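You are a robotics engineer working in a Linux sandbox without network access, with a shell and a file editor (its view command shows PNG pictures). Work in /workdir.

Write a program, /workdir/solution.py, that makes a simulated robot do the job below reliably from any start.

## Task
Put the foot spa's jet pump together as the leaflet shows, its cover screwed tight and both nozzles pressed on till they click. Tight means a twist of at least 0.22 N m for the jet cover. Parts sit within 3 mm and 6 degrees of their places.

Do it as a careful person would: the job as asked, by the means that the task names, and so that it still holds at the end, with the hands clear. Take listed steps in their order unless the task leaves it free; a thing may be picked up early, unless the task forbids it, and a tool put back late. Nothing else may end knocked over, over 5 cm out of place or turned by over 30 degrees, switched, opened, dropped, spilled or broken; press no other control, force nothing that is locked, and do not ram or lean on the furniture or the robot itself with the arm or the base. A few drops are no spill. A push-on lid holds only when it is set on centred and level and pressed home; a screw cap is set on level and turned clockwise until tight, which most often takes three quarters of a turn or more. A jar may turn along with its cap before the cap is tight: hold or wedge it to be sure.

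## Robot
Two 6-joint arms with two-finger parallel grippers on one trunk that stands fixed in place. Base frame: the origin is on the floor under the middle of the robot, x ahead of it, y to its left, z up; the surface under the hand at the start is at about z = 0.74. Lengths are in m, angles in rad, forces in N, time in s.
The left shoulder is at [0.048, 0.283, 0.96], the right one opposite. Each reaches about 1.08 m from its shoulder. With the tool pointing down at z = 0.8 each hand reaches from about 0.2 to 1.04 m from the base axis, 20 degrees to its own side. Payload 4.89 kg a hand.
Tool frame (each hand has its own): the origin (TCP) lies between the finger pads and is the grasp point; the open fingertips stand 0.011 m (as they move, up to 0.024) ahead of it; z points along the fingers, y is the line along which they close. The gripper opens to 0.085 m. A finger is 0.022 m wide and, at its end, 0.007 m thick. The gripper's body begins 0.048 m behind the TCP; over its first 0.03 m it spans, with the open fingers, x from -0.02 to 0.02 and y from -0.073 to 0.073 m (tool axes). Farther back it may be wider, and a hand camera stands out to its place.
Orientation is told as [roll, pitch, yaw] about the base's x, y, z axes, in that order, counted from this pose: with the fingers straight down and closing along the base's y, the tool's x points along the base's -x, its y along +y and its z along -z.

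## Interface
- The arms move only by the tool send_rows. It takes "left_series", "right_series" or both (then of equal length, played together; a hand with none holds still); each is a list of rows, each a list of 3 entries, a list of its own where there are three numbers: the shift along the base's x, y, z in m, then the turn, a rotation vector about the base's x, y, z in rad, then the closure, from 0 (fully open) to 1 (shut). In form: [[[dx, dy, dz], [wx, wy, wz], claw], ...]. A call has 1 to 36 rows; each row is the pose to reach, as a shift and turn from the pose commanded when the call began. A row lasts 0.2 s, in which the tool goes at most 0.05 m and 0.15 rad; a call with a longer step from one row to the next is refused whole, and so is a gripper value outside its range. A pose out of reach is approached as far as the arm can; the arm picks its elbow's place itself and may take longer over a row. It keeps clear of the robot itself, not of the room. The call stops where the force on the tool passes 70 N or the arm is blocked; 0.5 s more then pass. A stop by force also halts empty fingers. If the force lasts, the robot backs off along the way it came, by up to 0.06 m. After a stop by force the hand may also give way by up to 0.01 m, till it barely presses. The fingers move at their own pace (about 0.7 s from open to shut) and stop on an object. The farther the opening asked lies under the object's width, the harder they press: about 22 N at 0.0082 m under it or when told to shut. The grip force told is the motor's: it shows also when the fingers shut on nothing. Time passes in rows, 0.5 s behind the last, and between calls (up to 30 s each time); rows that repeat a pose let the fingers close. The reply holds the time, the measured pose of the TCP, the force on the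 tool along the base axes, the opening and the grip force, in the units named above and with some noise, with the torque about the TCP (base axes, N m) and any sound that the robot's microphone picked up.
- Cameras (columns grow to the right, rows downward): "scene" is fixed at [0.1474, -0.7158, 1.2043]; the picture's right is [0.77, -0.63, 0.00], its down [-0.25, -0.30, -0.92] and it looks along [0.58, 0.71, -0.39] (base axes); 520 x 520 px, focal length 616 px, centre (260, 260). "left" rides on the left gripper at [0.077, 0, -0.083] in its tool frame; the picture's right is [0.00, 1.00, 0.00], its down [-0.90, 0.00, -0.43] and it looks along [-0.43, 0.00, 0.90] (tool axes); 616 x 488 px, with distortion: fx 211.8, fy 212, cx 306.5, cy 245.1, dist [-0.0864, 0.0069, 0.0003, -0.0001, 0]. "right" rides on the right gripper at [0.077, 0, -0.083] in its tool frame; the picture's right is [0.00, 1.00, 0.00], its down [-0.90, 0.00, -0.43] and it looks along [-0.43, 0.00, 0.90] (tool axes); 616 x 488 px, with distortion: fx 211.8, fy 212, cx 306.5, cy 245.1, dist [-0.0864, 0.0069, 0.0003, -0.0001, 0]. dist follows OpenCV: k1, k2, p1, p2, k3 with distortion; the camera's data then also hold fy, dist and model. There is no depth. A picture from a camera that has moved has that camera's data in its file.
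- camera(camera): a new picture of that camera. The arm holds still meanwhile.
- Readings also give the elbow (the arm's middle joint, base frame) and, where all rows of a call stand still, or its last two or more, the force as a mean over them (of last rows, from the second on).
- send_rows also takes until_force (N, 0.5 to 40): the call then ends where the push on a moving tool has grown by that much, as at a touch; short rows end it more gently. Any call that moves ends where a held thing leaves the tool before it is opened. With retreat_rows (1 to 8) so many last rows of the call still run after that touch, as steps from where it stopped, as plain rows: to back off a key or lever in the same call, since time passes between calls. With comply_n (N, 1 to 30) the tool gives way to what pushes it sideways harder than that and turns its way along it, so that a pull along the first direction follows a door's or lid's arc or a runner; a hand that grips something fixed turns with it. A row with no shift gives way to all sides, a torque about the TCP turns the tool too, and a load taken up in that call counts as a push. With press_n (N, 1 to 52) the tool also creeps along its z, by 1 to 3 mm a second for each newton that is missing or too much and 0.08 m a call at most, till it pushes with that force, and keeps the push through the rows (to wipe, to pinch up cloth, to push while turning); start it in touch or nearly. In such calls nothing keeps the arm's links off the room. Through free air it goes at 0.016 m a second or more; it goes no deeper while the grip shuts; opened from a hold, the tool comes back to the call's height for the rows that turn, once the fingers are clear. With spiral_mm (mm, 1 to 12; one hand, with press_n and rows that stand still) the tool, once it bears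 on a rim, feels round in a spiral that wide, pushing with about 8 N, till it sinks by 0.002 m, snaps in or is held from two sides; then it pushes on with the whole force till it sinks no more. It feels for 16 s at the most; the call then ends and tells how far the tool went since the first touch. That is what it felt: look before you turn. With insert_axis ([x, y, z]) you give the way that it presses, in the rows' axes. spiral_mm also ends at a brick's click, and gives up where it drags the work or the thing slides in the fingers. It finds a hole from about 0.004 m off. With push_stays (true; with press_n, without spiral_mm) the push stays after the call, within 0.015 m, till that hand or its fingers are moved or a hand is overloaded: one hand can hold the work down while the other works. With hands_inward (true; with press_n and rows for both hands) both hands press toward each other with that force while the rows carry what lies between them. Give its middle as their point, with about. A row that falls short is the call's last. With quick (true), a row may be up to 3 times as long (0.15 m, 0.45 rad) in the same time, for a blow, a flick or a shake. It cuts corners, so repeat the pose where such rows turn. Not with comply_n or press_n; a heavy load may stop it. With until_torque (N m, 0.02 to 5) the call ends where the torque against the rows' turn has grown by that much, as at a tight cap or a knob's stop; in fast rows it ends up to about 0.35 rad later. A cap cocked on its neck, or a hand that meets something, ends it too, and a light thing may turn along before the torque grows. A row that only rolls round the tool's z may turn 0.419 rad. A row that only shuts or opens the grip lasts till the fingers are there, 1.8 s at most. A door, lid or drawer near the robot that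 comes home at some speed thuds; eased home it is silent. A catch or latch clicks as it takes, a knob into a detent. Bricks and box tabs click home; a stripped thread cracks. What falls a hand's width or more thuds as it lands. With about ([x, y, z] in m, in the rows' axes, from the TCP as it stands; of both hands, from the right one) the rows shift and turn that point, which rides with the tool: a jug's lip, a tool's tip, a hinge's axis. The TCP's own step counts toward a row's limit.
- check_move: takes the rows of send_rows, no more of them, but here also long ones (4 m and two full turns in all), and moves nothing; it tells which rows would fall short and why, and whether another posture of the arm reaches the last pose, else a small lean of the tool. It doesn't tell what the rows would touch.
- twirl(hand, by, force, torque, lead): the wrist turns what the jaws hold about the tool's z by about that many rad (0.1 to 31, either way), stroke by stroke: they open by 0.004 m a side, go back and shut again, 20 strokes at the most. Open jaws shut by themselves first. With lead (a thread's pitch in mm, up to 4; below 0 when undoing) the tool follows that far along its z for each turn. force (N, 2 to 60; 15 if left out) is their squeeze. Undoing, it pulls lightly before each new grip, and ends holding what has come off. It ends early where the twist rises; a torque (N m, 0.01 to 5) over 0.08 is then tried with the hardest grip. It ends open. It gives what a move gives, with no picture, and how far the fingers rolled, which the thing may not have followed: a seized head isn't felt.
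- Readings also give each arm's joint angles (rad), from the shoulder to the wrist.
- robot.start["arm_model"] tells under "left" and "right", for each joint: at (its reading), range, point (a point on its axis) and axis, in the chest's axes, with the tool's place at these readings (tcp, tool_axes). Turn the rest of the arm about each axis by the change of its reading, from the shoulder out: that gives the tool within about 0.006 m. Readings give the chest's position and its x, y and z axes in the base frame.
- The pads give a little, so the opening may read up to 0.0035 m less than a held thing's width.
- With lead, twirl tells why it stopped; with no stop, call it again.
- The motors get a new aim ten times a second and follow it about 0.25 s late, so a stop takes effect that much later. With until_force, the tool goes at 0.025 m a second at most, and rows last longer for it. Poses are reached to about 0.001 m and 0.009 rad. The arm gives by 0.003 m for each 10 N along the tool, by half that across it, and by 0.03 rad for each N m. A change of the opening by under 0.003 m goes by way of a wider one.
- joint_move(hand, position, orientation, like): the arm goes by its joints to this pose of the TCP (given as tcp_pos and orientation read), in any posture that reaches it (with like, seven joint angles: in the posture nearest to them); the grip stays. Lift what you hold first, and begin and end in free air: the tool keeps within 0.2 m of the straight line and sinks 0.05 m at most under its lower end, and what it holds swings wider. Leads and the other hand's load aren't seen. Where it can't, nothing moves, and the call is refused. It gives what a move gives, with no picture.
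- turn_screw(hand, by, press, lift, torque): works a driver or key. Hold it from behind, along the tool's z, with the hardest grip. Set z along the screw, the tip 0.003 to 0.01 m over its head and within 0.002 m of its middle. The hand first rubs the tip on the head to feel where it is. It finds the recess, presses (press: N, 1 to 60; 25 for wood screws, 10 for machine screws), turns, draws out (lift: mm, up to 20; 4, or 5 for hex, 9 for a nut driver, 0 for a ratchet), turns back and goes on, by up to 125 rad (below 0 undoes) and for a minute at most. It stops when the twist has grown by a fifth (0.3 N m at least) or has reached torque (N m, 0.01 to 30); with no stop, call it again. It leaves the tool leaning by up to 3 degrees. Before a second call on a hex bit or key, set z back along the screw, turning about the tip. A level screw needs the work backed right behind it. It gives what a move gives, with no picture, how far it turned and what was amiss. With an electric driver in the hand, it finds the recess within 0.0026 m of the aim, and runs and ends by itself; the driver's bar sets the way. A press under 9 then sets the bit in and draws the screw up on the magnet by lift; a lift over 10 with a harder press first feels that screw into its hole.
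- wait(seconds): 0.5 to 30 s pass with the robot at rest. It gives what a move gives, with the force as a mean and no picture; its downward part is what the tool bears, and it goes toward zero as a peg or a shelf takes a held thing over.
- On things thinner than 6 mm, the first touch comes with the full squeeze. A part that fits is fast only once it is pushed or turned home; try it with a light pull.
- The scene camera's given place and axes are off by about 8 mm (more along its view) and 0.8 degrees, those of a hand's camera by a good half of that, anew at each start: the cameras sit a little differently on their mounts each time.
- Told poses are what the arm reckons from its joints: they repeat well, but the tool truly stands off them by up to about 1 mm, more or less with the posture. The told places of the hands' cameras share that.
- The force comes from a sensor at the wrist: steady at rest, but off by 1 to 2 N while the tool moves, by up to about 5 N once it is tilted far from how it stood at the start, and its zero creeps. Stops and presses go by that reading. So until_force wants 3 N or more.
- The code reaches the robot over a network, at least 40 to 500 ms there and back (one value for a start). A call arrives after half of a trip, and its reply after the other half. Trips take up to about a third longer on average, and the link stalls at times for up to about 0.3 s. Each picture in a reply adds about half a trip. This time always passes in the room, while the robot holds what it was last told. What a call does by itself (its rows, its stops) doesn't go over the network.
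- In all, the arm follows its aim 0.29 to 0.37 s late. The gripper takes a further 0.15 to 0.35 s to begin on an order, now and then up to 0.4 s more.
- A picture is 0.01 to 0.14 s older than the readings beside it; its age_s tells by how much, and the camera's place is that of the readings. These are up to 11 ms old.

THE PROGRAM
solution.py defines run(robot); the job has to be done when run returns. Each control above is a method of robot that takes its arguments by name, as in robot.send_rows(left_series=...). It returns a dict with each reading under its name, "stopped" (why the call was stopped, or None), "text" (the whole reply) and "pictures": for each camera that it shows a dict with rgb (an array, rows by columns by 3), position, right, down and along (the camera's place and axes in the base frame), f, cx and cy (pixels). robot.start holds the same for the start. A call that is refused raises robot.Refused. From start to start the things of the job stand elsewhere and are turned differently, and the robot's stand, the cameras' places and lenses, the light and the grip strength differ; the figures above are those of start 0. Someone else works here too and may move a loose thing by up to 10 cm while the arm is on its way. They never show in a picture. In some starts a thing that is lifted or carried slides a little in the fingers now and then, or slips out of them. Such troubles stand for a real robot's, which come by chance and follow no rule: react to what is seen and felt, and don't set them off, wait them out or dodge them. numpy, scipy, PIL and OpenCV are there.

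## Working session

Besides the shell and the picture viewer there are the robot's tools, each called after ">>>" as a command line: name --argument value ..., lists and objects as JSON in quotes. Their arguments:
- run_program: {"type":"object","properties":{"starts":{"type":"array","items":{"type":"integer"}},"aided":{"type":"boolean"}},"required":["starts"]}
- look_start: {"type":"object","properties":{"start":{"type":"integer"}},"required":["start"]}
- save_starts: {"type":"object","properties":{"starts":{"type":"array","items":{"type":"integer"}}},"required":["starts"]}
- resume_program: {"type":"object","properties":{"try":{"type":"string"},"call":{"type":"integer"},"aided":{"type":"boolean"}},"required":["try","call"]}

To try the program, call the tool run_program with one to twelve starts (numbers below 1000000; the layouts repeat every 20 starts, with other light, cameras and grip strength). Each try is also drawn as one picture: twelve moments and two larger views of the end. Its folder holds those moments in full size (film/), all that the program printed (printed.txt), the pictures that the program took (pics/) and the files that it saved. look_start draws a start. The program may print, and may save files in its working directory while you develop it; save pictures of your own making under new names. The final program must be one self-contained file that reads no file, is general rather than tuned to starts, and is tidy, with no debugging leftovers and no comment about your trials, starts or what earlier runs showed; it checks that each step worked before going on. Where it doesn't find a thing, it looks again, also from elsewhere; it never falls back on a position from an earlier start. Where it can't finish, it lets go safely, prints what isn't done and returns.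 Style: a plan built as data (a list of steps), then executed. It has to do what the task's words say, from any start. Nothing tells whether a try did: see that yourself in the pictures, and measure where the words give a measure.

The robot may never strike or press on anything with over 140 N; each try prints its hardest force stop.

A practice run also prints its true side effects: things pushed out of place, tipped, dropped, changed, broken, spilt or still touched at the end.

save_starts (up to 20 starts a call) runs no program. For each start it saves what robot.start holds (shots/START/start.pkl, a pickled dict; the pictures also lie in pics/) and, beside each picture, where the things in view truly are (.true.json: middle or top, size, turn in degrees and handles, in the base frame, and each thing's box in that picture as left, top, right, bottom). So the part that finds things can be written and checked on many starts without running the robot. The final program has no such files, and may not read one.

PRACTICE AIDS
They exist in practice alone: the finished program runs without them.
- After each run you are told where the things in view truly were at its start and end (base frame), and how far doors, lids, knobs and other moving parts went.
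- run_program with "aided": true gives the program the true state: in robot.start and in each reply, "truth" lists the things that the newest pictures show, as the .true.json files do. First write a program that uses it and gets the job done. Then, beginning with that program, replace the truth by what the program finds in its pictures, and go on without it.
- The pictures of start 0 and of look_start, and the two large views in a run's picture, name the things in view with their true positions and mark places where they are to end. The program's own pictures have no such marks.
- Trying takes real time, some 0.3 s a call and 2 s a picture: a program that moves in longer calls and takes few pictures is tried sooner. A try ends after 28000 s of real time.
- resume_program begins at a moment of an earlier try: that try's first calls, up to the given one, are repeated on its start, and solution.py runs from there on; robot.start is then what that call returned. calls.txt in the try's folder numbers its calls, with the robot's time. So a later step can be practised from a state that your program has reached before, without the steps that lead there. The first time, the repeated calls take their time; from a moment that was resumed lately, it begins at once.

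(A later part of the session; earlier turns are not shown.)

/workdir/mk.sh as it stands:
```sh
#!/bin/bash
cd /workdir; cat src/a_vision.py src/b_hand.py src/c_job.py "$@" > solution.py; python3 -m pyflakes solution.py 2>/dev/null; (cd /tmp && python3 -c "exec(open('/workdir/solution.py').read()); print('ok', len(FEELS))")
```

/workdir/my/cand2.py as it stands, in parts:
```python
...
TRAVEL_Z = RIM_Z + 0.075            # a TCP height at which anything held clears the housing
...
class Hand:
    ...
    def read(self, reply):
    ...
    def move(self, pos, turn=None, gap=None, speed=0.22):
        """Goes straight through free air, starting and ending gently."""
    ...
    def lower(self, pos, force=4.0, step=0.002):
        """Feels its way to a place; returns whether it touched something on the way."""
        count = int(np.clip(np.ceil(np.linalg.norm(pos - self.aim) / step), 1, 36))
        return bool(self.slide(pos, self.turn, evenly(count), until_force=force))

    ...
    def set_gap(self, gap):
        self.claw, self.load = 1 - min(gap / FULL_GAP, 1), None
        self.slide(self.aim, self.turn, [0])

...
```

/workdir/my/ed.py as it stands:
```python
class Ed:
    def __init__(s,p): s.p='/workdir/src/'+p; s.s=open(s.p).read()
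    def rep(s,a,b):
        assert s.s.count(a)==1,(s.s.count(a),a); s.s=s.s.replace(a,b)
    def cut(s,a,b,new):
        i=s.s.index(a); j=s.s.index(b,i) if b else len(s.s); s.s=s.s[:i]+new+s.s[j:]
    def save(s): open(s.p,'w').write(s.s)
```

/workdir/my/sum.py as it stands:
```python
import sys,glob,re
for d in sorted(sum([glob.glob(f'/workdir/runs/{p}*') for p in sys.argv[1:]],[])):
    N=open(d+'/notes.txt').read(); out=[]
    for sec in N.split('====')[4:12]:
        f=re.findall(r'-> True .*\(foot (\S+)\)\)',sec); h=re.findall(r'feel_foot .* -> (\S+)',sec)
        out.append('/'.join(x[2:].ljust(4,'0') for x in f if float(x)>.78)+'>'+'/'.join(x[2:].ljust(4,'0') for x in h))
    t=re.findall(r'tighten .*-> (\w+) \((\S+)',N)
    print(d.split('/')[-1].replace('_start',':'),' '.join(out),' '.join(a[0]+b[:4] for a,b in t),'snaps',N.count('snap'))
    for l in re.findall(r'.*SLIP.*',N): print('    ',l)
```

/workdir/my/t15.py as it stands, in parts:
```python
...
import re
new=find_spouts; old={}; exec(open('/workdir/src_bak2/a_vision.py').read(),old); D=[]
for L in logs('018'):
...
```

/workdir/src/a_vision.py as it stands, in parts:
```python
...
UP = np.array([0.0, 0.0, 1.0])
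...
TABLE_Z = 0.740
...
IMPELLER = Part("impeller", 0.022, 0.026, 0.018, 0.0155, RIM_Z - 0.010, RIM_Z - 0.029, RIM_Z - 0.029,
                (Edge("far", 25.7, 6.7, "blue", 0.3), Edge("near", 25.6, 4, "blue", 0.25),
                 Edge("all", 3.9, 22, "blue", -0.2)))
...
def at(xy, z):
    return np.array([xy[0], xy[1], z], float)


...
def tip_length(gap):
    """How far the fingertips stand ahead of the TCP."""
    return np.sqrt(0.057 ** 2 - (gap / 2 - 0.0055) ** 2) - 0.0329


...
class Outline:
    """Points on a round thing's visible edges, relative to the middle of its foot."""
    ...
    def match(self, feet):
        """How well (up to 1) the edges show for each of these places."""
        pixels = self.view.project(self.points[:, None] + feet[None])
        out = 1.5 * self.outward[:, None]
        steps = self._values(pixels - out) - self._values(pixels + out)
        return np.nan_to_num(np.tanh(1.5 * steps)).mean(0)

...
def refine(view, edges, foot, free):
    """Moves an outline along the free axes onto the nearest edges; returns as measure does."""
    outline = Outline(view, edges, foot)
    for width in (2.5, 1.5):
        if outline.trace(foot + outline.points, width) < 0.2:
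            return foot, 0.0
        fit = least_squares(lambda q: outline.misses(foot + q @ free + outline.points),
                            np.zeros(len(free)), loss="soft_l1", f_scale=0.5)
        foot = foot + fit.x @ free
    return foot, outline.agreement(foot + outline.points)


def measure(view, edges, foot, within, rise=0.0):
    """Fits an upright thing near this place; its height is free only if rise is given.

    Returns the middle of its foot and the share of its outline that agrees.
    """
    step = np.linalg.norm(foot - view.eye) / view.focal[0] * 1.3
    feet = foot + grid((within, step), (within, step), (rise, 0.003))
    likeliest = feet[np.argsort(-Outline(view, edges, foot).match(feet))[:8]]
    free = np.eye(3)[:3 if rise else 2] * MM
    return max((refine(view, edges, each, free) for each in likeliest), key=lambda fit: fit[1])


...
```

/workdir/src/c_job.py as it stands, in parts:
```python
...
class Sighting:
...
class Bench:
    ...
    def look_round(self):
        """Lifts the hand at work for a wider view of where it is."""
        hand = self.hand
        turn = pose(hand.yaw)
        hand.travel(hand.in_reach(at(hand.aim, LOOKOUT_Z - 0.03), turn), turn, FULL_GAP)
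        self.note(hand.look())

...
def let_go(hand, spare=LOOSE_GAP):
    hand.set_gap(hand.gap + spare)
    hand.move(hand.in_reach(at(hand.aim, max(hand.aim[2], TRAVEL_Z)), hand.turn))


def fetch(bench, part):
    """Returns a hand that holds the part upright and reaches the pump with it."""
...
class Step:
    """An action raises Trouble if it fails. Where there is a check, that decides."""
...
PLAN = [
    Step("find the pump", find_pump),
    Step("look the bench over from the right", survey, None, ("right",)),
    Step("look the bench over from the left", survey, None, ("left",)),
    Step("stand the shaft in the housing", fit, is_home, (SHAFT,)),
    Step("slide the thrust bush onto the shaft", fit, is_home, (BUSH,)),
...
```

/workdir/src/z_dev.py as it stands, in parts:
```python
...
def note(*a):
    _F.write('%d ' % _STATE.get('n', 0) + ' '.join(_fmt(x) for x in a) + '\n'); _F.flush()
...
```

>>> run_program --starts '[200,202,203,205,207,209,211,212,216,217,218,219]' --aided true

```text
start 200: the program ran to its end; ended at 534 s after 259 calls; force stops 0; side effects: none; picture: runs/027_start200/film.png
truly, at the start (base frame, m): ceramic shaft middle [0.705, 0.116, 0.765], turned -80.0 degrees; thrust bush middle [0.683, 0.189, 0.744], turned 89.0 degrees; impeller middle [0.812, 0.211, 0.751], turned 168.0 degrees; hair screen middle [0.897, 0.035, 0.748], turned -107.0 degrees; jet cover middle [0.674, -0.395, 0.754], turned -150.0 degrees; jet nozzle middle [0.813, -0.164, 0.749], turned -127.0 degrees; jet nozzle middle [0.756, -0.108, 0.749], turned -92.0 degrees; drying block middle [0.705, 0.116, 0.749], turned -80.0 degrees
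truly, at the end (base frame, m): hair screen middle [0.757, 0.009, 0.85], turned -98.0 degrees; jet cover middle [0.757, 0.01, 0.853], turned 92.0 degrees; jet nozzle middle [0.756, 0.046, 0.86], turned -47.0 degrees; jet nozzle middle [0.758, -0.026, 0.86], turned -59.0 degrees; drying block middle [0.705, 0.116, 0.749], turned -80.0 degrees
The jet pump is assembled.

start 202: the program did not end by itself; ended at 54 s after 26 calls; force stops 0; side effects: none; picture: runs/027_start202/film.png
truly, at the start (base frame, m): ceramic shaft middle [0.775, 0.241, 0.765], turned -74.0 degrees; thrust bush middle [0.894, 0.065, 0.744], turned 30.0 degrees; impeller middle [0.607, 0.105, 0.751], turned 168.0 degrees; hair screen middle [0.64, -0.012, 0.748], turned 5.0 degrees; jet cover middle [0.856, -0.073, 0.754], turned 43.0 degrees; jet nozzle middle [0.733, -0.084, 0.749], turned 26.0 degrees; jet nozzle middle [0.792, -0.215, 0.749], turned 108.0 degrees; drying block middle [0.775, 0.241, 0.749], turned -74.0 degrees
truly, at the end (base frame, m): ceramic shaft middle [0.775, 0.241, 0.765], turned -74.0 degrees; thrust bush middle [0.894, 0.065, 0.744], turned 30.0 degrees; impeller middle [0.607, 0.105, 0.751], turned 168.0 degrees; hair screen middle [0.64, -0.012, 0.748], turned 5.0 degrees; jet cover middle [0.856, -0.073, 0.754], turned 43.0 degrees; jet nozzle middle [0.733, -0.084, 0.749], turned 26.0 degrees; jet nozzle middle [0.792, -0.215, 0.749], turned 108.0 degrees; drying block middle [0.775, 0.241, 0.749], turned -74.0 degrees; leaflet middle [1.081, 0.06, 0.873], turned -90.0 degrees

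start 203: the program ran to its end; ended at 664 s after 349 calls; force stops 0; side effects: none; picture: runs/027_start203/film.png
truly, at the start (base frame, m): ceramic shaft middle [0.58, 0.239, 0.765], turned -124.0 degrees; thrust bush middle [0.602, 0.019, 0.744], turned 91.0 degrees; impeller middle [0.712, -0.014, 0.751], turned 170.0 degrees; hair screen middle [0.806, 0.277, 0.748], turned 132.0 degrees; jet cover middle [0.669, -0.122, 0.754], turned 73.0 degrees; jet nozzle middle [0.835, 0.105, 0.749], turned 56.0 degrees; jet nozzle middle [0.766, -0.122, 0.749], turned 73.0 degrees; drying block middle [0.58, 0.239, 0.749], turned -124.0 degrees
truly, at the end (base frame, m): jet cover middle [0.707, 0.11, 0.853], turned 88.0 degrees; jet nozzle middle [0.708, 0.146, 0.86], turned 21.0 degrees; jet nozzle middle [0.706, 0.074, 0.86], turned -158.0 degrees; drying block middle [0.58, 0.239, 0.749], turned -124.0 degrees
Trouble at 'lay the hair screen on its ledge': the fingers did not close on the part
Trouble at 'set the jet cover on': it slipped out of the fingers
The jet pump is assembled.

start 205: the program ran to its end; ended at 467 s after 233 calls; force stops 0; side effects: none; picture: runs/027_start205/film.png
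truly, at the start (base frame, m): ceramic shaft middle [0.666, 0.135, 0.765], turned -92.0 degrees; thrust bush middle [0.657, 0.203, 0.744], turned 137.0 degrees; impeller middle [0.823, 0.209, 0.751], turned -131.0 degrees; hair screen middle [0.81, -0.044, 0.748], turned -80.0 degrees; jet cover middle [0.761, -0.349, 0.754], turned 52.0 degrees; jet nozzle middle [0.815, -0.21, 0.749], turned 25.0 degrees; jet nozzle middle [0.57, -0.22, 0.749], turned 158.0 degrees; drying block middle [0.666, 0.135, 0.749], turned -92.0 degrees
truly, at the end (base frame, m): hair screen middle [0.707, -0.04, 0.85], turned 40.0 degrees; jet cover middle [0.707, -0.04, 0.853], turned -91.0 degrees; jet nozzle middle [0.708, -0.004, 0.86], turned 103.0 degrees; jet nozzle middle [0.706, -0.076, 0.86], turned -124.0 degrees; drying block middle [0.666, 0.135, 0.749], turned -92.0 degrees
The jet pump is assembled.

start 207: the program did not end by itself; ended at 19 s after 11 calls; force stops 0; side effects: none; picture: runs/027_start207/film.png
truly, at the start (base frame, m): ceramic shaft middle [0.737, 0.265, 0.765], turned -55.0 degrees; thrust bush middle [0.793, 0.082, 0.744], turned -6.0 degrees; impeller middle [0.498, 0.276, 0.751], turned 9.0 degrees; hair screen middle [0.549, 0.075, 0.748], turned 148.0 degrees; jet cover middle [0.706, -0.05, 0.754], turned -32.0 degrees; jet nozzle middle [0.815, -0.046, 0.749], turned -25.0 degrees; jet nozzle middle [0.582, -0.269, 0.749], turned 111.0 degrees; drying block middle [0.737, 0.265, 0.749], turned -55.0 degrees
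truly, at the end (base frame, m): ceramic shaft middle [0.737, 0.265, 0.765], turned -55.0 degrees; thrust bush middle [0.793, 0.082, 0.744], turned -6.0 degrees; impeller middle [0.498, 0.276, 0.751], turned 9.0 degrees; hair screen middle [0.549, 0.075, 0.748], turned 148.0 degrees; jet cover middle [0.706, -0.05, 0.754], turned -32.0 degrees; jet nozzle middle [0.815, -0.046, 0.749], turned -25.0 degrees; jet nozzle middle [0.582, -0.269, 0.749], turned 111.0 degrees; drying block middle [0.737, 0.265, 0.749], turned -55.0 degrees; leaflet middle [0.981, 0.16, 0.873], turned -90.0 degrees

start 209: the program ran to its end; ended at 479 s after 250 calls; force stops 0; side effects: none; picture: runs/027_start209/film.png
truly, at the start (base frame, m): ceramic shaft middle [0.734, 0.288, 0.765], turned -102.0 degrees; thrust bush middle [0.701, 0.201, 0.744], turned -124.0 degrees; impeller middle [0.925, 0.251, 0.751], turned -56.0 degrees; hair screen middle [0.617, 0.054, 0.748], turned -68.0 degrees; jet cover middle [0.882, -0.038, 0.754], turned 94.0 degrees; jet nozzle middle [0.715, -0.15, 0.749], turned 179.0 degrees; jet nozzle middle [0.73, -0.041, 0.749], turned -62.0 degrees; drying block middle [0.734, 0.288, 0.749], turned -102.0 degrees
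truly, at the end (base frame, m): jet cover middle [0.757, 0.11, 0.853], turned -91.0 degrees; jet nozzle middle [0.757, 0.146, 0.86], turned 121.0 degrees; jet nozzle middle [0.757, 0.074, 0.86], turned -130.0 degrees; drying block middle [0.734, 0.288, 0.749], turned -102.0 degrees
The jet pump is assembled.

start 211: the program ran to its end; ended at 512 s after 233 calls; force stops 0; side effects: none; picture: runs/027_start211/film.png
truly, at the start (base frame, m): ceramic shaft middle [0.709, 0.138, 0.765], turned -74.0 degrees; thrust bush middle [0.596, -0.062, 0.744], turned -19.0 degrees; impeller middle [0.847, 0.126, 0.751], turned 23.0 degrees; hair screen middle [0.658, -0.292, 0.748], turned 78.0 degrees; jet cover middle [0.79, -0.158, 0.754], turned -148.0 degrees; jet nozzle middle [0.846, -0.035, 0.749], turned -20.0 degrees; jet nozzle middle [0.593, -0.163, 0.749], turned 57.0 degrees; drying block middle [0.709, 0.138, 0.749], turned -74.0 degrees
truly, at the end (base frame, m): impeller middle [0.707, -0.041, 0.829], turned 8.0 degrees; jet cover middle [0.707, -0.04, 0.853], turned 90.0 degrees; jet nozzle middle [0.707, -0.076, 0.86], turned 24.0 degrees; jet nozzle middle [0.707, -0.004, 0.86], turned 136.0 degrees; drying block middle [0.709, 0.138, 0.749], turned -74.0 degrees
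The jet pump is assembled.

start 212: the program ran to its end; ended at 933 s after 444 calls; force stops 0; side effects: jet impeller was dropped, not set down; picture: runs/027_start212/film.png
truly, at the start (base frame, m): ceramic shaft middle [0.554, 0.19, 0.765], turned -111.0 degrees; thrust bush middle [0.789, 0.152, 0.744], turned 139.0 degrees; impeller middle [0.68, -0.046, 0.751], turned 68.0 degrees; hair screen middle [0.807, -0.048, 0.748], turned -59.0 degrees; jet cover middle [0.505, 0.045, 0.754], turned -70.0 degrees; jet nozzle middle [0.436, -0.08, 0.749], turned 66.0 degrees; jet nozzle middle [0.668, -0.23, 0.749], turned 82.0 degrees; drying block middle [0.554, 0.19, 0.749], turned -111.0 degrees
truly, at the end (base frame, m): ceramic shaft middle [0.657, 0.06, 0.818], turned -121.0 degrees; thrust bush middle [0.657, 0.06, 0.813], turned 129.0 degrees; impeller middle [0.657, 0.061, 0.829], turned -56.0 degrees; hair screen middle [0.657, 0.06, 0.85], turned -177.0 degrees; jet cover middle [0.657, 0.06, 0.853], turned 89.0 degrees; jet nozzle middle [0.656, 0.024, 0.86], turned 24.0 degrees; jet nozzle middle [0.658, 0.096, 0.86], turned 36.0 degrees; drying block middle [0.554, 0.19, 0.749], turned -111.0 degrees
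Trouble at 'slide the impeller onto the shaft': it slipped out of the fingers
Trouble at 'slide the impeller onto the shaft': it slipped out of the fingers
Trouble at 'slide the impeller onto the shaft': it slipped out of the fingers
Trouble at 'press the second nozzle on': it slipped out of the fingers
The jet pump is assembled.

start 216: the program ran to its end; ended at 511 s after 233 calls; force stops 0; side effects: none; picture: runs/027_start216/film.png
truly, at the start (base frame, m): ceramic shaft middle [0.519, 0.191, 0.765], turned -93.0 degrees; thrust bush middle [0.673, 0.26, 0.744], turned -14.0 degrees; impeller middle [0.701, 0.398, 0.751], turned 128.0 degrees; hair screen middle [0.457, -0.029, 0.748], turned 114.0 degrees; jet cover middle [0.864, -0.177, 0.754], turned -139.0 degrees; jet nozzle middle [0.813, 0.044, 0.749], turned -21.0 degrees; jet nozzle middle [0.581, -0.269, 0.749], turned 135.0 degrees; drying block middle [0.519, 0.191, 0.749], turned -93.0 degrees; leaflet middle [0.98, 0.149, 0.873], turned -91.0 degrees
truly, at the end (base frame, m): hair screen middle [0.658, 0.06, 0.85], turned 127.0 degrees; jet cover middle [0.657, 0.06, 0.853], turned 89.0 degrees; jet nozzle middle [0.657, 0.024, 0.86], turned 31.0 degrees; jet nozzle middle [0.658, 0.096, 0.86], turned -135.0 degrees; drying block middle [0.519, 0.191, 0.749], turned -93.0 degrees; leaflet middle [0.98, 0.149, 0.873], turned -91.0 degrees
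The jet pump is assembled.

start 217: the program ran to its end; ended at 593 s after 305 calls; force stops 0; side effects: none; picture: runs/027_start217/film.png
truly, at the start (base frame, m): ceramic shaft middle [0.698, 0.225, 0.765], turned -54.0 degrees; thrust bush middle [0.913, 0.288, 0.744], turned -48.0 degrees; impeller middle [0.785, -0.082, 0.751], turned -16.0 degrees; hair screen middle [0.937, -0.081, 0.748], turned 105.0 degrees; jet cover middle [0.787, -0.205, 0.754], turned -139.0 degrees; jet nozzle middle [0.935, 0.133, 0.749], turned 166.0 degrees; jet nozzle middle [0.752, -0.32, 0.749], turned 155.0 degrees; drying block middle [0.698, 0.225, 0.749], turned -54.0 degrees
truly, at the end (base frame, m): jet cover middle [0.807, 0.06, 0.853], turned 90.0 degrees; jet nozzle middle [0.807, 0.096, 0.86], turned 84.0 degrees; jet nozzle middle [0.807, 0.024, 0.86], turned 109.0 degrees; drying block middle [0.698, 0.225, 0.749], turned -54.0 degrees
The jet pump is assembled.

start 218: the program ran to its end; ended at 506 s after 237 calls; force stops 0; side effects: none; picture: runs/027_start218/film.png
truly, at the start (base frame, m): ceramic shaft middle [0.791, 0.161, 0.765], turned -68.0 degrees; thrust bush middle [0.546, 0.028, 0.744], turned 72.0 degrees; impeller middle [0.674, 0.266, 0.751], turned 126.0 degrees; hair screen middle [0.732, -0.241, 0.748], turned 132.0 degrees; jet cover middle [0.57, -0.171, 0.754], turned 120.0 degrees; jet nozzle middle [0.829, -0.018, 0.749], turned -57.0 degrees; jet nozzle middle [0.626, -0.044, 0.749], turned 87.0 degrees; drying block middle [0.791, 0.161, 0.749], turned -68.0 degrees
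truly, at the end (base frame, m): impeller middle [0.708, 0.059, 0.829], turned 107.0 degrees; jet cover middle [0.707, 0.06, 0.853], turned 92.0 degrees; jet nozzle middle [0.709, 0.024, 0.86], turned 24.0 degrees; jet nozzle middle [0.705, 0.096, 0.86], turned 157.0 degrees; drying block middle [0.791, 0.161, 0.749], turned -68.0 degrees
The jet pump is assembled.

start 219: the program ran to its end; ended at 644 s after 345 calls; force stops 0; side effects: none; picture: runs/027_start219/film.png
truly, at the start (base frame, m): ceramic shaft middle [0.591, 0.265, 0.765], turned -103.0 degrees; thrust bush middle [0.767, 0.346, 0.744], turned -25.0 degrees; impeller middle [0.778, 0.474, 0.751], turned 96.0 degrees; hair screen middle [0.841, 0.214, 0.748], turned -170.0 degrees; jet cover middle [0.71, -0.017, 0.754], turned 52.0 degrees; jet nozzle middle [0.886, -0.173, 0.749], turned 58.0 degrees; jet nozzle middle [0.832, -0.052, 0.749], turned 85.0 degrees; drying block middle [0.591, 0.265, 0.749], turned -103.0 degrees
truly, at the end (base frame, m): jet cover middle [0.707, 0.16, 0.853], turned -91.0 degrees; jet nozzle middle [0.707, 0.124, 0.86], turned 21.0 degrees; jet nozzle middle [0.707, 0.196, 0.86], turned -70.0 degrees; drying block middle [0.591, 0.265, 0.749], turned -103.0 degrees
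Trouble at 'slide the impeller onto the shaft': it slipped out of the fingers
Trouble at 'press the second nozzle on': it slipped out of the fingers
The jet pump is assembled.
```

```bash
cd /workdir && ./mk.sh; python3 my/sum.py 027; grep -h "!!" runs/027*/notes.txt | cut -c1-160
```

```text
ok 40
027:200 8073/7992>7991 8094>8090 8179>8179 8436>8411 8440>8437 >8435/8392 8572/8509>8513 8570/8511>8512 T0.37 snaps 2
027:202   snaps 0
027:203 7990>7991 8090>8091 8177>8180 8477/8475/8476/8503/8474/8507/8503/8506/8504/8479/8508/8512/8501>ne00/8409 8442>ne00/8437 >8433/8391 8577/8516>8516 8574/8513>8513 F0.3 T0.37 snaps 2
     192 SLIP cover dt 2.1 way [-0.0001 0 0.0153] to pump 0.2344 shift [0 0 0.015]
027:205 7990>7984 8087>8083 8181>8177 8410>8405 8437>8435 >8434/8390 8571/8506>8512 8570/8511>8511 T0.38 snaps 2
027:207   snaps 0
027:209 7990>7984 8090>8089 8181>8179 8455/8412>8407 8436>8436 >8435/8387 8573/8510>8511 8570/8511>8511 T0.38 snaps 2
027:211 7990>7988 8095>8089 8178>8179 8410>8407 8439>8435 >8434/8390 8575/8513>8510 8574/8514>8514 T0.39 snaps 2
027:212 7991>7990 8090>8089 8181>ne00/ne00/ne00/8178 8462/8461/8407>8408 8438>8435 >8435/8390 8573/8513>8512 8577/8514>ne00/8511 T0.38 snaps 2
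     91 SLIP impeller dt 3.4 way [0.0002 -0.0001 0.1401] to pump 0.1082 shift [0 0 0.1275]
     154 SLIP impeller dt 3.2 way [-0.0002 0 0.1428] to pump 0.2632 shift [0 0 0.1275]
     192 SLIP impeller dt 3.2 way [0 0.0002 0.1426] to pump 0.268 shift [0 0 0.1275]
     377 SLIP nozzle dt 6 way [0.1761 0.0847 0.1487] to pump 0.0713 shift [0.2202 0.1036 0]
027:216 7988>7986 8086>8089 8181>8179 8413>8407 8440>8436 >8437/8393 8572/8510>8514 8569/8507>8512 T0.37 snaps 2
027:217 7991>7989 8088>8089 8179>8180 8409>8410 8439>8439 >8436/8391 8566/8508>8512 8573/8507>8512 T0.38 snaps 2
027:218 7991>7990 8092>8090 8180>8181 8428>8408 8441>8436 >8435/8390 8591/8573/8511>8512 8575/8514>8512 T0.41 snaps 2
027:219 7988>7986 8090>8088 8180>ne00/8181 8408>8407 8441>8437 >8436/8391 8571/8511>8512 8574/8509>ne00/8514 F0.33 T0.38 snaps 2
     85 SLIP impeller dt 3 way [-0.0001 -0.0003 0.1429] to pump 0.3215 shift [0 0 0.1275]
     304 SLIP nozzle dt 5.6 way [-0.0273 0.0618 0.1471] to pump 0.146 shift [-0.0746 0.1646 0]
108 !! take (. screen (screen [0.806 0.278] 0.9451)) the fingers did not close on the part
192 !! take (. cover (cover [0.67 -0.122] 0.9185)) it slipped out of the fingers
```

```bash
cd /workdir; for s in 202 207; do echo "--- $s"; ls -la --time-style=full-iso runs/027_start$s runs/027_start$s/pics | cut -c24-120 | tail -14; tail -n 5 runs/027_start$s/notes.txt | cut -c1-200; tail -n 3 runs/027_start$s/calls.txt; cat runs/027_start$s/printed.txt; done; grep -h cpu runs/027*/notes.txt; free -m; cmp solution.py my/cand2.py; tail -n 3 solution.py
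```

```text
--- 202
t    280 1970-01-01 00:00:00.000000000 +0000 009_right.json
t 347528 1970-01-01 00:00:00.000000000 +0000 009_right.png
t    277 1970-01-01 00:00:00.000000000 +0000 011_right.json
t 341191 1970-01-01 00:00:00.000000000 +0000 011_right.png
t    275 1970-01-01 00:00:00.000000000 +0000 014_right.json
t 343184 1970-01-01 00:00:00.000000000 +0000 014_right.png
t    274 1970-01-01 00:00:00.000000000 +0000 025_right.json
t 331920 1970-01-01 00:00:00.000000000 +0000 025_right.png
t    275 1970-01-01 00:00:00.000000000 +0000 027_right.json
t 326890 1970-01-01 00:00:00.000000000 +0000 027_right.png
t    277 1970-01-01 00:00:00.000000000 +0000 031_left.json
t 328942 1970-01-01 00:00:00.000000000 +0000 031_left.png
t    277 1970-01-01 00:00:00.000000000 +0000 034_left.json
t 347878 1970-01-01 00:00:00.000000000 +0000 034_left.png
14 set_gap (right 0.002) -> None (0.0029 0.2)
15 lower (right [0.7577 0.0599 0.8269] 6) -> True ([0.7575 0.0606 0.8331] [-0.4 -0.3 0.6] None)
16 set_gap (right 0.0109) -> None (0.0109 0)
21 ==== look the bench over from the left
24 measure (. (. .) [0.7577 0.0599 0.847] 0.022 0.015) -> ([0.7615 0.0612 0.8417] 0.8854) 
24 50.6 s camera
25 54.0 s send_rows
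26 54.1 s camera
--- 207
t    275 1970-01-01 00:00:00.000000000 +0000 000_right.json
t 401614 1970-01-01 00:00:00.000000000 +0000 000_right.png
t    197 1970-01-01 00:00:00.000000000 +0000 000_scene.json
t 322678 1970-01-01 00:00:00.000000000 +0000 000_scene.png
t    274 1970-01-01 00:00:00.000000000 +0000 004_right.json
t 404407 1970-01-01 00:00:00.000000000 +0000 004_right.png
t    276 1970-01-01 00:00:00.000000000 +0000 006_right.json
t 403348 1970-01-01 00:00:00.000000000 +0000 006_right.png
t    280 1970-01-01 00:00:00.000000000 +0000 009_right.json
t 402521 1970-01-01 00:00:00.000000000 +0000 009_right.png
t    275 1970-01-01 00:00:00.000000000 +0000 011_right.json
t 400687 1970-01-01 00:00:00.000000000 +0000 011_right.png
t    277 1970-01-01 00:00:00.000000000 +0000 014_right.json
t 401806 1970-01-01 00:00:00.000000000 +0000 014_right.png
0 ==== find the pump
3 ==== look the bench over from the right
5 measure (. (. .) [0.644 0.168 0.847] 0.022 0.015) -> ([0.6513 0.1544 0.8533] 0.75) 
7 measure (. (. .) [0.6513 0.1544 0.847] 0.022 0.015) -> ([0.6602 0.153 0.8535] 0.9018) 
9 measure (. (. .) [0.6557 0.1537 0.847] 0.022 0.015) -> ([0.6512 0.1553 0.8536] 0.9509) 
9 15.2 s camera
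10 18.8 s send_rows
11 18.8 s camera
259 cpu 16.45 t 534.4
349 cpu 18.95 t 663.5
233 cpu 14.49 t 466.9
250 cpu 16.66 t 479
233 cpu 14.46 t 511.6
444 cpu 34.02 t 933.2
233 cpu 14.45 t 510.7
305 cpu 18.88 t 592.8
237 cpu 13.91 t 506
345 cpu 22.13 t 644.5
               total        used        free      shared  buff/cache   available
Mem:            3984         323        3692          13         184        3660
Swap:              0           0           0
solution.py my/cand2.py differ: byte 16611, line 371
        print("Not done: " + "; ".join(step.text for step in steps))
    else:
        print("The jet pump is assembled.")
```

```bash
cd /workdir && sed -n '/slide the impeller/,/lay the hair/p' runs/027_start212/notes.txt | grep -v "measure\|footprint\|feel_foot\|fish_out" | cut -c1-215
```

```text
80 ==== slide the impeller onto the shaft
80 best_grip (. . ()) -> (left 2.356 0 0) 
83 best_grip (. (left) ()) -> (left 2.356 0 0) 
88 lower (left [0.6801 -0.0457 0.7795]) -> False ([0.6794 -0.0459 0.7797] [0 0.1 0.1] None)
89 set_gap (left 0) -> None (0.0168 33.4)
90 take (. impeller (impeller [0.68 -0.044] 0.8878)) -> left 
91 SLIP impeller dt 3.4 way [0.0002 -0.0001 0.1401] to pump 0.1082 shift [0 0 0.1275]
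92 set_gap (left 0.008) -> None (0.0079 0)
98 set_gap (left 0.01) -> None (0.0096 0.1)
99 lower (left [0.6567 0.0598 0.8591] 6) -> False ([0.6567 0.0595 0.8589] [-0.1 -0.3 0.8] None)
100 set_gap (left 0.0176) -> None (0.0175 0.2)
108 best_grip (. . ()) -> (right 1.374 0 0) 
120 resting_pose ((. . .) impeller [0.66 -0.142] arr(13, 4)) -> ([0.6591 -0.146 0.7643] -1.633 3.123 0.8287) ((0.659 -0.146 0.751) -100 180)
120 best_grip (. (right) ()) -> (right 0.589 0.78 3.142) 
124 lower (right [0.6502 -0.1519 0.7722]) -> False ([0.6498 -0.1512 0.772] [-0.1 1.8 0.5] None)
125 set_gap (right 0) -> None (0.0505 33.4)
126 take (. impeller (impeller [0.654 -0.148] 0.7963)) -> right 
126 set_down_pose (.) -> (-1.266 [0.0117 0 0.0291]) 
126 free_place (. right -1.266 [0.0117 0 0.0291]) -> ([0.57 -0.19 0.74] 0.1818) 
131 lower (right [0.5815 -0.1879 0.7751]) -> False ([0.5815 -0.1868 0.7745] [-0.5 -0.8 3.1] (foot 0.7685))
132 lower (right [0.5815 -0.1879 0.7661] 3 0.0007) -> True ([0.5812 -0.1867 0.7675] [-0.3 -1.2 3.2] (foot 0.7615))
133 set_gap (right 0.0725) -> None (0.0723 0.1)
135 set_aside (. right) -> None 
135 best_grip (. . ()) -> (right 1.374 0 0) 
145 resting_pose ((. . .) impeller [0.568 -0.19] [(0.668 -0.23 0.758 0.011) (0.44 -0.084 0.758 0.011)]) -> ([0.5685 -0.1888 0.7432] 0.3098 0.0155 0.92) ((0.569 -0.189 0.751) -35 0)
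145 best_grip (. (right) ()) -> (right 1.374 0 0) 
151 lower (right [0.5685 -0.189 0.7795]) -> False ([0.5683 -0.1881 0.7793] [-0.1 0.1 0.8] None)
152 set_gap (right 0) -> None (0.0168 33.6)
153 take (. impeller (impeller [0.57 -0.19] 1)) -> right 
154   >> (heard: thud)
154 SLIP impeller dt 3.2 way [-0.0002 0 0.1428] to pump 0.2632 shift [0 0 0.1275]
155 set_gap (right 0.008) -> None (0.0079 0.1)
160 set_gap (right 0.01) -> None (0.0099 0.1)
161 lower (right [0.6571 0.0596 0.8593] 6) -> False ([0.6568 0.0606 0.859] [0.2 0.7 1.7] None)
162 set_gap (right 0.0179) -> None (0.0182 0.1)
171 best_grip (. . ()) -> (right -0.9817 0 0) 
182 resting_pose ((. . .) impeller [0.572 -0.196] [(0.666 -0.23 0.758 0.011)]) -> ([0.5718 -0.1958 0.7423] -3.066 0.0071 0.9168) ((0.572 -0.196 0.751) -39 0)
182 best_grip (. (right) ()) -> (right -0.9817 0 0) 
189 lower (right [0.5718 -0.1956 0.7795]) -> False ([0.5713 -0.1944 0.7792] [-0.6 0.3 0.8] None)
190 set_gap (right 0) -> None (0.0172 33.8)
191 take (. impeller (impeller [0.572 -0.196] 0.9311)) -> right 
192   >> (heard: thud)
192 SLIP impeller dt 3.2 way [0 0.0002 0.1426] to pump 0.268 shift [0 0 0.1275]
193 set_gap (right 0.008) -> None (0.0079 0)
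198 set_gap (right 0.01) -> None (0.0099 0.1)
199 lower (right [0.6571 0.0596 0.8593] 6) -> False ([0.6568 0.0609 0.859] [-0.4 -0.6 1.1] None)
200 set_gap (right 0.0179) -> None (0.0182 0.1)
208 best_grip (. . ()) -> (right 2.356 0 0) 
219 resting_pose ((. . .) impeller [0.572 -0.174] [(0.668 -0.23 0.758 0.011) (0.44 -0.082 0.758 0.011)]) -> ([0.5717 -0.173 0.7429] 3.105 0.0128 0.9211) ((0.572 -0.173 0.751) 50 0)
219 best_grip (. (right) ()) -> (right 2.356 0 0) 
225 lower (right [0.5717 -0.1728 0.7795]) -> False ([0.5713 -0.1721 0.7794] [-0.4 0.3 1.1] None)
226 set_gap (right 0) -> None (0.0182 33.9)
227 take (. impeller (impeller [0.572 -0.172] 0.9366)) -> right 
231 lower (right [0.6578 0.06 0.8534]) -> True ([0.6577 0.0612 0.8575] [-0.5 0.1 1.2] (foot 0.8181))
232 set_gap (right 0.0262) -> None (0.0261 0)
235 set_gap (right 0.01) -> None (0.0099 0)
236 lower (right [0.6571 0.0596 0.8593] 6) -> True ([0.6569 0.0608 0.8641] [-0.3 0.5 1.6] None)
237 set_gap (right 0.0179) -> None (0.0182 0)
245 ==== lay the hair screen on its ledge
```

```bash
cd /workdir && cat > my/t17.py <<'E'
import glob,re,sys,collections,numpy as np
R=collections.defaultdict(list)
for f in sorted(sum([glob.glob(f'/workdir/runs/{p}*/notes.txt') for p in sys.argv[1:]],[])):
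    L=open(f).read().split('\n')
    for i,l in enumerate(L):
        m=re.match(r'(\d+) (?:!! )?take \(\. (\w+) .*(-> (left|right)|slipped)',l)
        if not m: continue
        g=[x for x in L[max(0,i-5):i] if 'set_gap' in x]
        bg=[x for x in L[:i] if 'best_grip' in x][-1]; lean,tilt=map(float,bg.split('->')[1].strip(' ()').split()[2:4])
        gap,force=map(float,g[-1].split('None (')[1].strip(') ').split())
        slip=''
        for x in L[i-2:i+14]:
            if 'SLIP' in x: slip=x; break
            if 'set_gap' in x and int(x.split()[0])>int(m[1]): break
        if not tilt: R[m[2]].append((f.split('/')[-2].replace('_start',':'),gap*1e3,force,lean,slip))
for p,Q in R.items():
    ok=[q for q in Q if not q[4]]
    print(p,len(Q),'held: gap',np.percentile([q[1] for q in ok],[0,10,50,90,100]).round(1),'force',np.percentile([q[2] for q in ok],[0,10,50,90,100]).round(1))
    for q in Q:
        if q[4]: print('    ',q[0],round(q[1],1),q[2],q[3],re.sub(r'.*(dt \S+ way \[.*?\]).*',r'\1',q[4]))
E
python3 my/t17.py 017 018 019 02
```

```text
shaft 76 held: gap [7.6 7.9 8.  8.1 8.1] force [19.7 21.5 33.2 42.2 45. ]
bush 70 held: gap [19.1 19.2 19.6 20.1 20.2] force [20.1 21.6 33.1 42.6 45. ]
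impeller 69 held: gap [16.7 16.8 17.6 18.1 18.2] force [20.3 21.3 33.7 43.7 44.8]
     020:69 17.5 20.9 0.0 dt 6.3 way [-0.1648 -0.1378 0.142]
     023:10 17.6 21.1 0.0 dt 3.5 way [-0.0001 -0.0001 0.1422]
     027:212 16.8 33.4 0.0 dt 3.4 way [0.0002 -0.0001 0.1401]
     027:212 16.8 33.6 0.0 dt 3.2 way [-0.0002 0 0.1428]
     027:212 17.2 33.8 0.0 dt 3.2 way [0 0.0002 0.1426]
     027:219 18.1 21.8 0.0 dt 3 way [-0.0001 -0.0003 0.1429]
screen 59 held: gap [13.4 13.6 13.9 14.  14.1] force [19.4 20.9 34.5 43.6 44.6]
cover 42 held: gap [39.2 39.2 39.6 40.  40. ] force [19.5 21.6 34.4 43.5 45.2]
     022:5 39.7 35.2 0.0 dt 3.7 way [-0.0001 0 0.1422]
     027:203 39.7 20.6 0.0 dt 2.1 way [-0.0001 0 0.0153]
nozzle 86 held: gap [14.3 14.5 15.2 15.6 15.7] force [19.6 21.8 34.4 43.7 45. ]
     027:212 15.5 33.6 0.0 dt 6 way [0.1761 0.0847 0.1487]
     027:219 15.1 21.7 0.0 dt 5.6 way [-0.0273 0.0618 0.1471]
```

```bash
cd /workdir && python3 - <<'E'
import sys; sys.path.insert(0,'my')
from ed import Ed
e=Ed('a_vision.py')
e.rep('''    likeliest = feet[np.argsort(-Outline(view, edges, foot).match(feet))[:8]]
''','''    outline = Outline(view, edges, foot)
    matches = np.concatenate([outline.match(feet[i:i + 1000]) for i in range(0, len(feet), 1000)])
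    likeliest = feet[np.argsort(-matches)[:8]]
''')
e.save()
E
python3 my/t16.py; printf 'def run(robot):\n    robot.wait(seconds=1)\n' > solution.py
```

```text
base RSS 93
rim peak MB 27 s 0.39
(array([0.6655, 0.0598, 0.8405]), np.float64(0.8854166666666666))
rim peak MB 24 s 0.54
(array([0.659 , 0.0686, 0.84  ]), np.float64(0.9559748427672956))
leaflet peak MB 49 s 0.07
plate peak MB 2 s 0.01
spot peak MB 111 s 0.18
spot shaft peak MB 81 s 0.15
rest peak MB 19 s 3.11
rest shaft peak MB 38 s 1.55
fp peak MB 33 s 0.02
max RSS 224
```

>>> resume_program --try "027_start212" --call 100

```text
start 212: the program ran to its end; ended at 218 s after 1 calls; force stops 0; side effects: none; picture: runs/028_start212/film.png
truly, at the start (base frame, m): ceramic shaft middle [0.554, 0.19, 0.765], turned -111.0 degrees; thrust bush middle [0.789, 0.152, 0.744], turned 139.0 degrees; impeller middle [0.68, -0.046, 0.751], turned 68.0 degrees; hair screen middle [0.807, -0.048, 0.748], turned -59.0 degrees; jet cover middle [0.505, 0.045, 0.754], turned -70.0 degrees; jet nozzle middle [0.436, -0.08, 0.749], turned 66.0 degrees; jet nozzle middle [0.668, -0.23, 0.749], turned 82.0 degrees; drying block middle [0.554, 0.19, 0.749], turned -111.0 degrees
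truly, at the end (base frame, m): thrust bush middle [0.657, 0.059, 0.813], turned 130.0 degrees; impeller middle [0.659, -0.146, 0.751], turned -100.0 degrees; hair screen middle [0.807, -0.048, 0.748], turned -59.0 degrees; jet cover middle [0.505, 0.045, 0.754], turned -70.0 degrees; jet nozzle middle [0.436, -0.08, 0.749], turned 66.0 degrees; jet nozzle middle [0.668, -0.23, 0.749], turned 82.0 degrees; drying block middle [0.554, 0.19, 0.749], turned -111.0 degrees; leaflet middle [0.981, 0.06, 0.873], turned -90.0 degrees
```

>>> resume_program --try "027_start212" --call 140

```text
start 212: the program ran to its end; ended at 314 s after 1 calls; force stops 0; side effects: none; picture: runs/029_start212/film.png
truly, at the start (base frame, m): ceramic shaft middle [0.554, 0.19, 0.765], turned -111.0 degrees; thrust bush middle [0.789, 0.152, 0.744], turned 139.0 degrees; impeller middle [0.68, -0.046, 0.751], turned 68.0 degrees; hair screen middle [0.807, -0.048, 0.748], turned -59.0 degrees; jet cover middle [0.505, 0.045, 0.754], turned -70.0 degrees; jet nozzle middle [0.436, -0.08, 0.749], turned 66.0 degrees; jet nozzle middle [0.668, -0.23, 0.749], turned 82.0 degrees; drying block middle [0.554, 0.19, 0.749], turned -111.0 degrees
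truly, at the end (base frame, m): ceramic shaft middle [0.657, 0.059, 0.818], turned -121.0 degrees; thrust bush middle [0.657, 0.059, 0.813], turned 130.0 degrees; impeller middle [0.561, -0.19, 0.751], turned -34.0 degrees; hair screen middle [0.807, -0.048, 0.748], turned -59.0 degrees; jet cover middle [0.505, 0.045, 0.754], turned -70.0 degrees; jet nozzle middle [0.436, -0.08, 0.749], turned 66.0 degrees; jet nozzle middle [0.668, -0.23, 0.749], turned 82.0 degrees; drying block middle [0.554, 0.19, 0.749], turned -111.0 degrees
```

>>> resume_program --try "027_start212" --call 160

```text
start 212: the program ran to its end; ended at 350 s after 1 calls; force stops 1, the hardest at 87 N; side effects: none; picture: runs/030_start212/film.png
truly, at the start (base frame, m): ceramic shaft middle [0.554, 0.19, 0.765], turned -111.0 degrees; thrust bush middle [0.789, 0.152, 0.744], turned 139.0 degrees; impeller middle [0.68, -0.046, 0.751], turned 68.0 degrees; hair screen middle [0.807, -0.048, 0.748], turned -59.0 degrees; jet cover middle [0.505, 0.045, 0.754], turned -70.0 degrees; jet nozzle middle [0.436, -0.08, 0.749], turned 66.0 degrees; jet nozzle middle [0.668, -0.23, 0.749], turned 82.0 degrees; drying block middle [0.554, 0.19, 0.749], turned -111.0 degrees
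truly, at the end (base frame, m): ceramic shaft middle [0.657, 0.059, 0.818], turned -121.0 degrees; thrust bush middle [0.657, 0.059, 0.813], turned 130.0 degrees; impeller middle [0.567, -0.192, 0.751], turned -34.0 degrees; hair screen middle [0.807, -0.048, 0.748], turned -59.0 degrees; jet cover middle [0.505, 0.045, 0.754], turned -70.0 degrees; jet nozzle middle [0.436, -0.08, 0.749], turned 66.0 degrees; jet nozzle middle [0.668, -0.23, 0.749], turned 82.0 degrees; drying block middle [0.554, 0.19, 0.749], turned -111.0 degrees; leaflet middle [0.981, 0.06, 0.873], turned -90.0 degrees
```

```bash
cd /workdir && ./mk.sh; sed -n '/lay the hair/,/set the jet/p' runs/027_start203/notes.txt | cut -c1-200 | head -44
```

```text
ok 40
100 ==== lay the hair screen on its ledge
100 best_grip (. . ()) -> (left -0 0 0) 
102 measure (. (. . .) [0.806 0.278 0.74] 0.008) -> ([0.8061 0.2778 0.74] 0.8) ((0.806 0.277 0.748) 132 0)
102 best_grip (. (left) ()) -> (left -0 0 0) 
105 measure (. (. . .) [0.8061 0.2778 0.74] 0.006) -> ([0.806 0.2778 0.74] 0.8667) ((0.806 0.277 0.748) 132 0)
107 lower (left [0.806 0.2778 0.7701]) -> False ([0.8058 0.2778 0.77] [-0.6 0.3 0.2] None)
108 set_gap (left 0) -> None (0 17)
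108 !! take (. screen (screen [0.806 0.278] 0.9451)) the fingers did not close on the part
109 set_gap (left 0.008) -> None (0.008 0)
114 set_gap (left 0.006) -> None (0.0067 0.1)
115 lower (left [0.7074 0.1101 0.8635] 6) -> False ([0.7072 0.1096 0.8646] [-0.3 0.1 2.2] None)
116 set_gap (left 0.0147) -> None (0.0147 0)
117 feel_foot (. screen 0) -> None 
117 best_grip (. . ()) -> (left 0.589 0 0) 
127 resting_pose ((. . .) screen [0.744 0.248] arr(36, 4)) -> ([0.7443 0.2487 0.7403] 1.942 0.0266 0.8614) ((0.744 0.248 0.749) 134 0)
127 measure (. (. . .) [0.7443 0.2487 0.74] 0.008) -> ([0.7448 0.2481 0.74] 0.8519) ((0.744 0.248 0.749) 134 0)
127 best_grip (. (left) ()) -> (left 0.589 0 0) 
131 measure (. (. . .) [0.7448 0.2481 0.74] 0.006) -> ([0.7447 0.248 0.74] 0.837) ((0.744 0.248 0.749) 134 0)
133 lower (left [0.7447 0.248 0.7701]) -> False ([0.7446 0.2481 0.77] [-0.2 -0.1 0.4] None)
134 set_gap (left 0) -> None (0.0134 20.9)
135 take (. screen (screen [0.744 0.248] 0.9563)) -> left 
139 lower (left [0.7074 0.1101 0.8669]) -> True ([0.7071 0.1104 0.8776] [0 0 0.5] (foot 0.8477))
142 lower (left [0.707 0.1106 0.8669]) -> True ([0.7071 0.1104 0.8774] [-0.3 -0.3 0.9] (foot 0.8475))
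145 lower (left [0.7073 0.1094 0.8669]) -> True ([0.707 0.1093 0.8775] [0.2 0.3 0.8] (foot 0.8476))
148 lower (left [0.7083 0.1106 0.8669]) -> True ([0.7073 0.11 0.8802] [-0.4 -0.1 1] (foot 0.8503))
151 lower (left [0.706 0.1103 0.8669]) -> True ([0.7063 0.1105 0.8773] [0 -0.4 1] (foot 0.8474))
154 lower (left [0.7085 0.1091 0.8669]) -> True ([0.7077 0.1097 0.8806] [0.3 0.1 0.2] (foot 0.8507))
157 lower (left [0.7073 0.1114 0.8669]) -> True ([0.7067 0.1111 0.8802] [-0.3 -0.5 0.2] (foot 0.8503))
160 lower (left [0.7063 0.1091 0.8669]) -> True ([0.7061 0.1095 0.8805] [0.1 0 0.2] (foot 0.8506))
163 lower (left [0.7093 0.1101 0.8669]) -> True ([0.7082 0.1096 0.8803] [-0.2 -0.4 0.8] (foot 0.8504))
166 lower (left [0.7057 0.1112 0.8669]) -> True ([0.7062 0.1108 0.8778] [1.5 -2.7 -0.4] (foot 0.8479))
169 lower (left [0.7079 0.1084 0.8669]) -> True ([0.7075 0.1093 0.8807] [0.1 0.5 0.6] (foot 0.8508))
172 lower (left [0.7085 0.1115 0.8669]) -> True ([0.7078 0.1107 0.8811] [-2 -2.1 0.5] (foot 0.8512))
175 lower (left [0.7074 0.1101 0.8669]) -> True ([0.7073 0.1101 0.88] [-0.7 -0.6 0.6] (foot 0.8501))
176 set_gap (left 0.0214) -> None (0.0221 0.1)
179 set_gap (left 0.006) -> None (0.0058 0.2)
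180 lower (left [0.7074 0.1101 0.8635] 6) -> True ([0.7069 0.1101 0.8824] [0.2 -0.1 0.7] None)
181 set_gap (left 0.0141) -> None (0.0141 0.1)
182 feel_foot (. screen 0) -> 0.8409 
182 ==== set the jet cover on
```

```bash
cd /workdir && cat > src/x_grip.py <<'E'

# experiment: how well does the impeller hold?
def _exp(bench):
    for k in range(14):
        object.__setattr__(IMPELLER, 'grip', (0.0155, 0.0135)[k % 2])
        try:
            hand = fetch(bench, IMPELLER); p0, g = hand.aim - 0.015 * UP, hand.gap
            hand.move(at(hand.aim, TRAVEL_Z)); hand.move(hand.aim + (0, .04, 0)); hand.move(hand.aim - (0, .04, 0))
            hand.move(p0 + .008 * UP); hand.lower(p0 - .004 * UP, 4, .001)
            note('TRIAL', k, IMPELLER.grip, 'held', g, hand.gap, hand.reply[hand.side + '_finger_force'], hand.pos[2] - p0[2])
            let_go(hand)
            if k == 0:
                for gap in (.021, .030, .040):
                    hand.move(p0 + .02 * UP); hand.set_gap(gap); hand.lower(p0 - .014 * UP, 4, .001); note('VANES', gap, hand.pos[2] - tip_length(gap) - TABLE_Z)
                let_go(hand)
            bench.seen.insert(0, Sighting('impeller', p0[:2], 1.0)); bench.upset.clear(); bench.setbacks += 1
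        except Trouble as t:
            note('TRIAL', k, IMPELLER.grip, t); bench.upset.add(IMPELLER); let_go(bench.hand); bench.look_round()
PLAN[3:] = [Step('exp', _exp)]
E
./mk.sh src/z_dev.py src/x_grip.py
```

```text
ok 40
```

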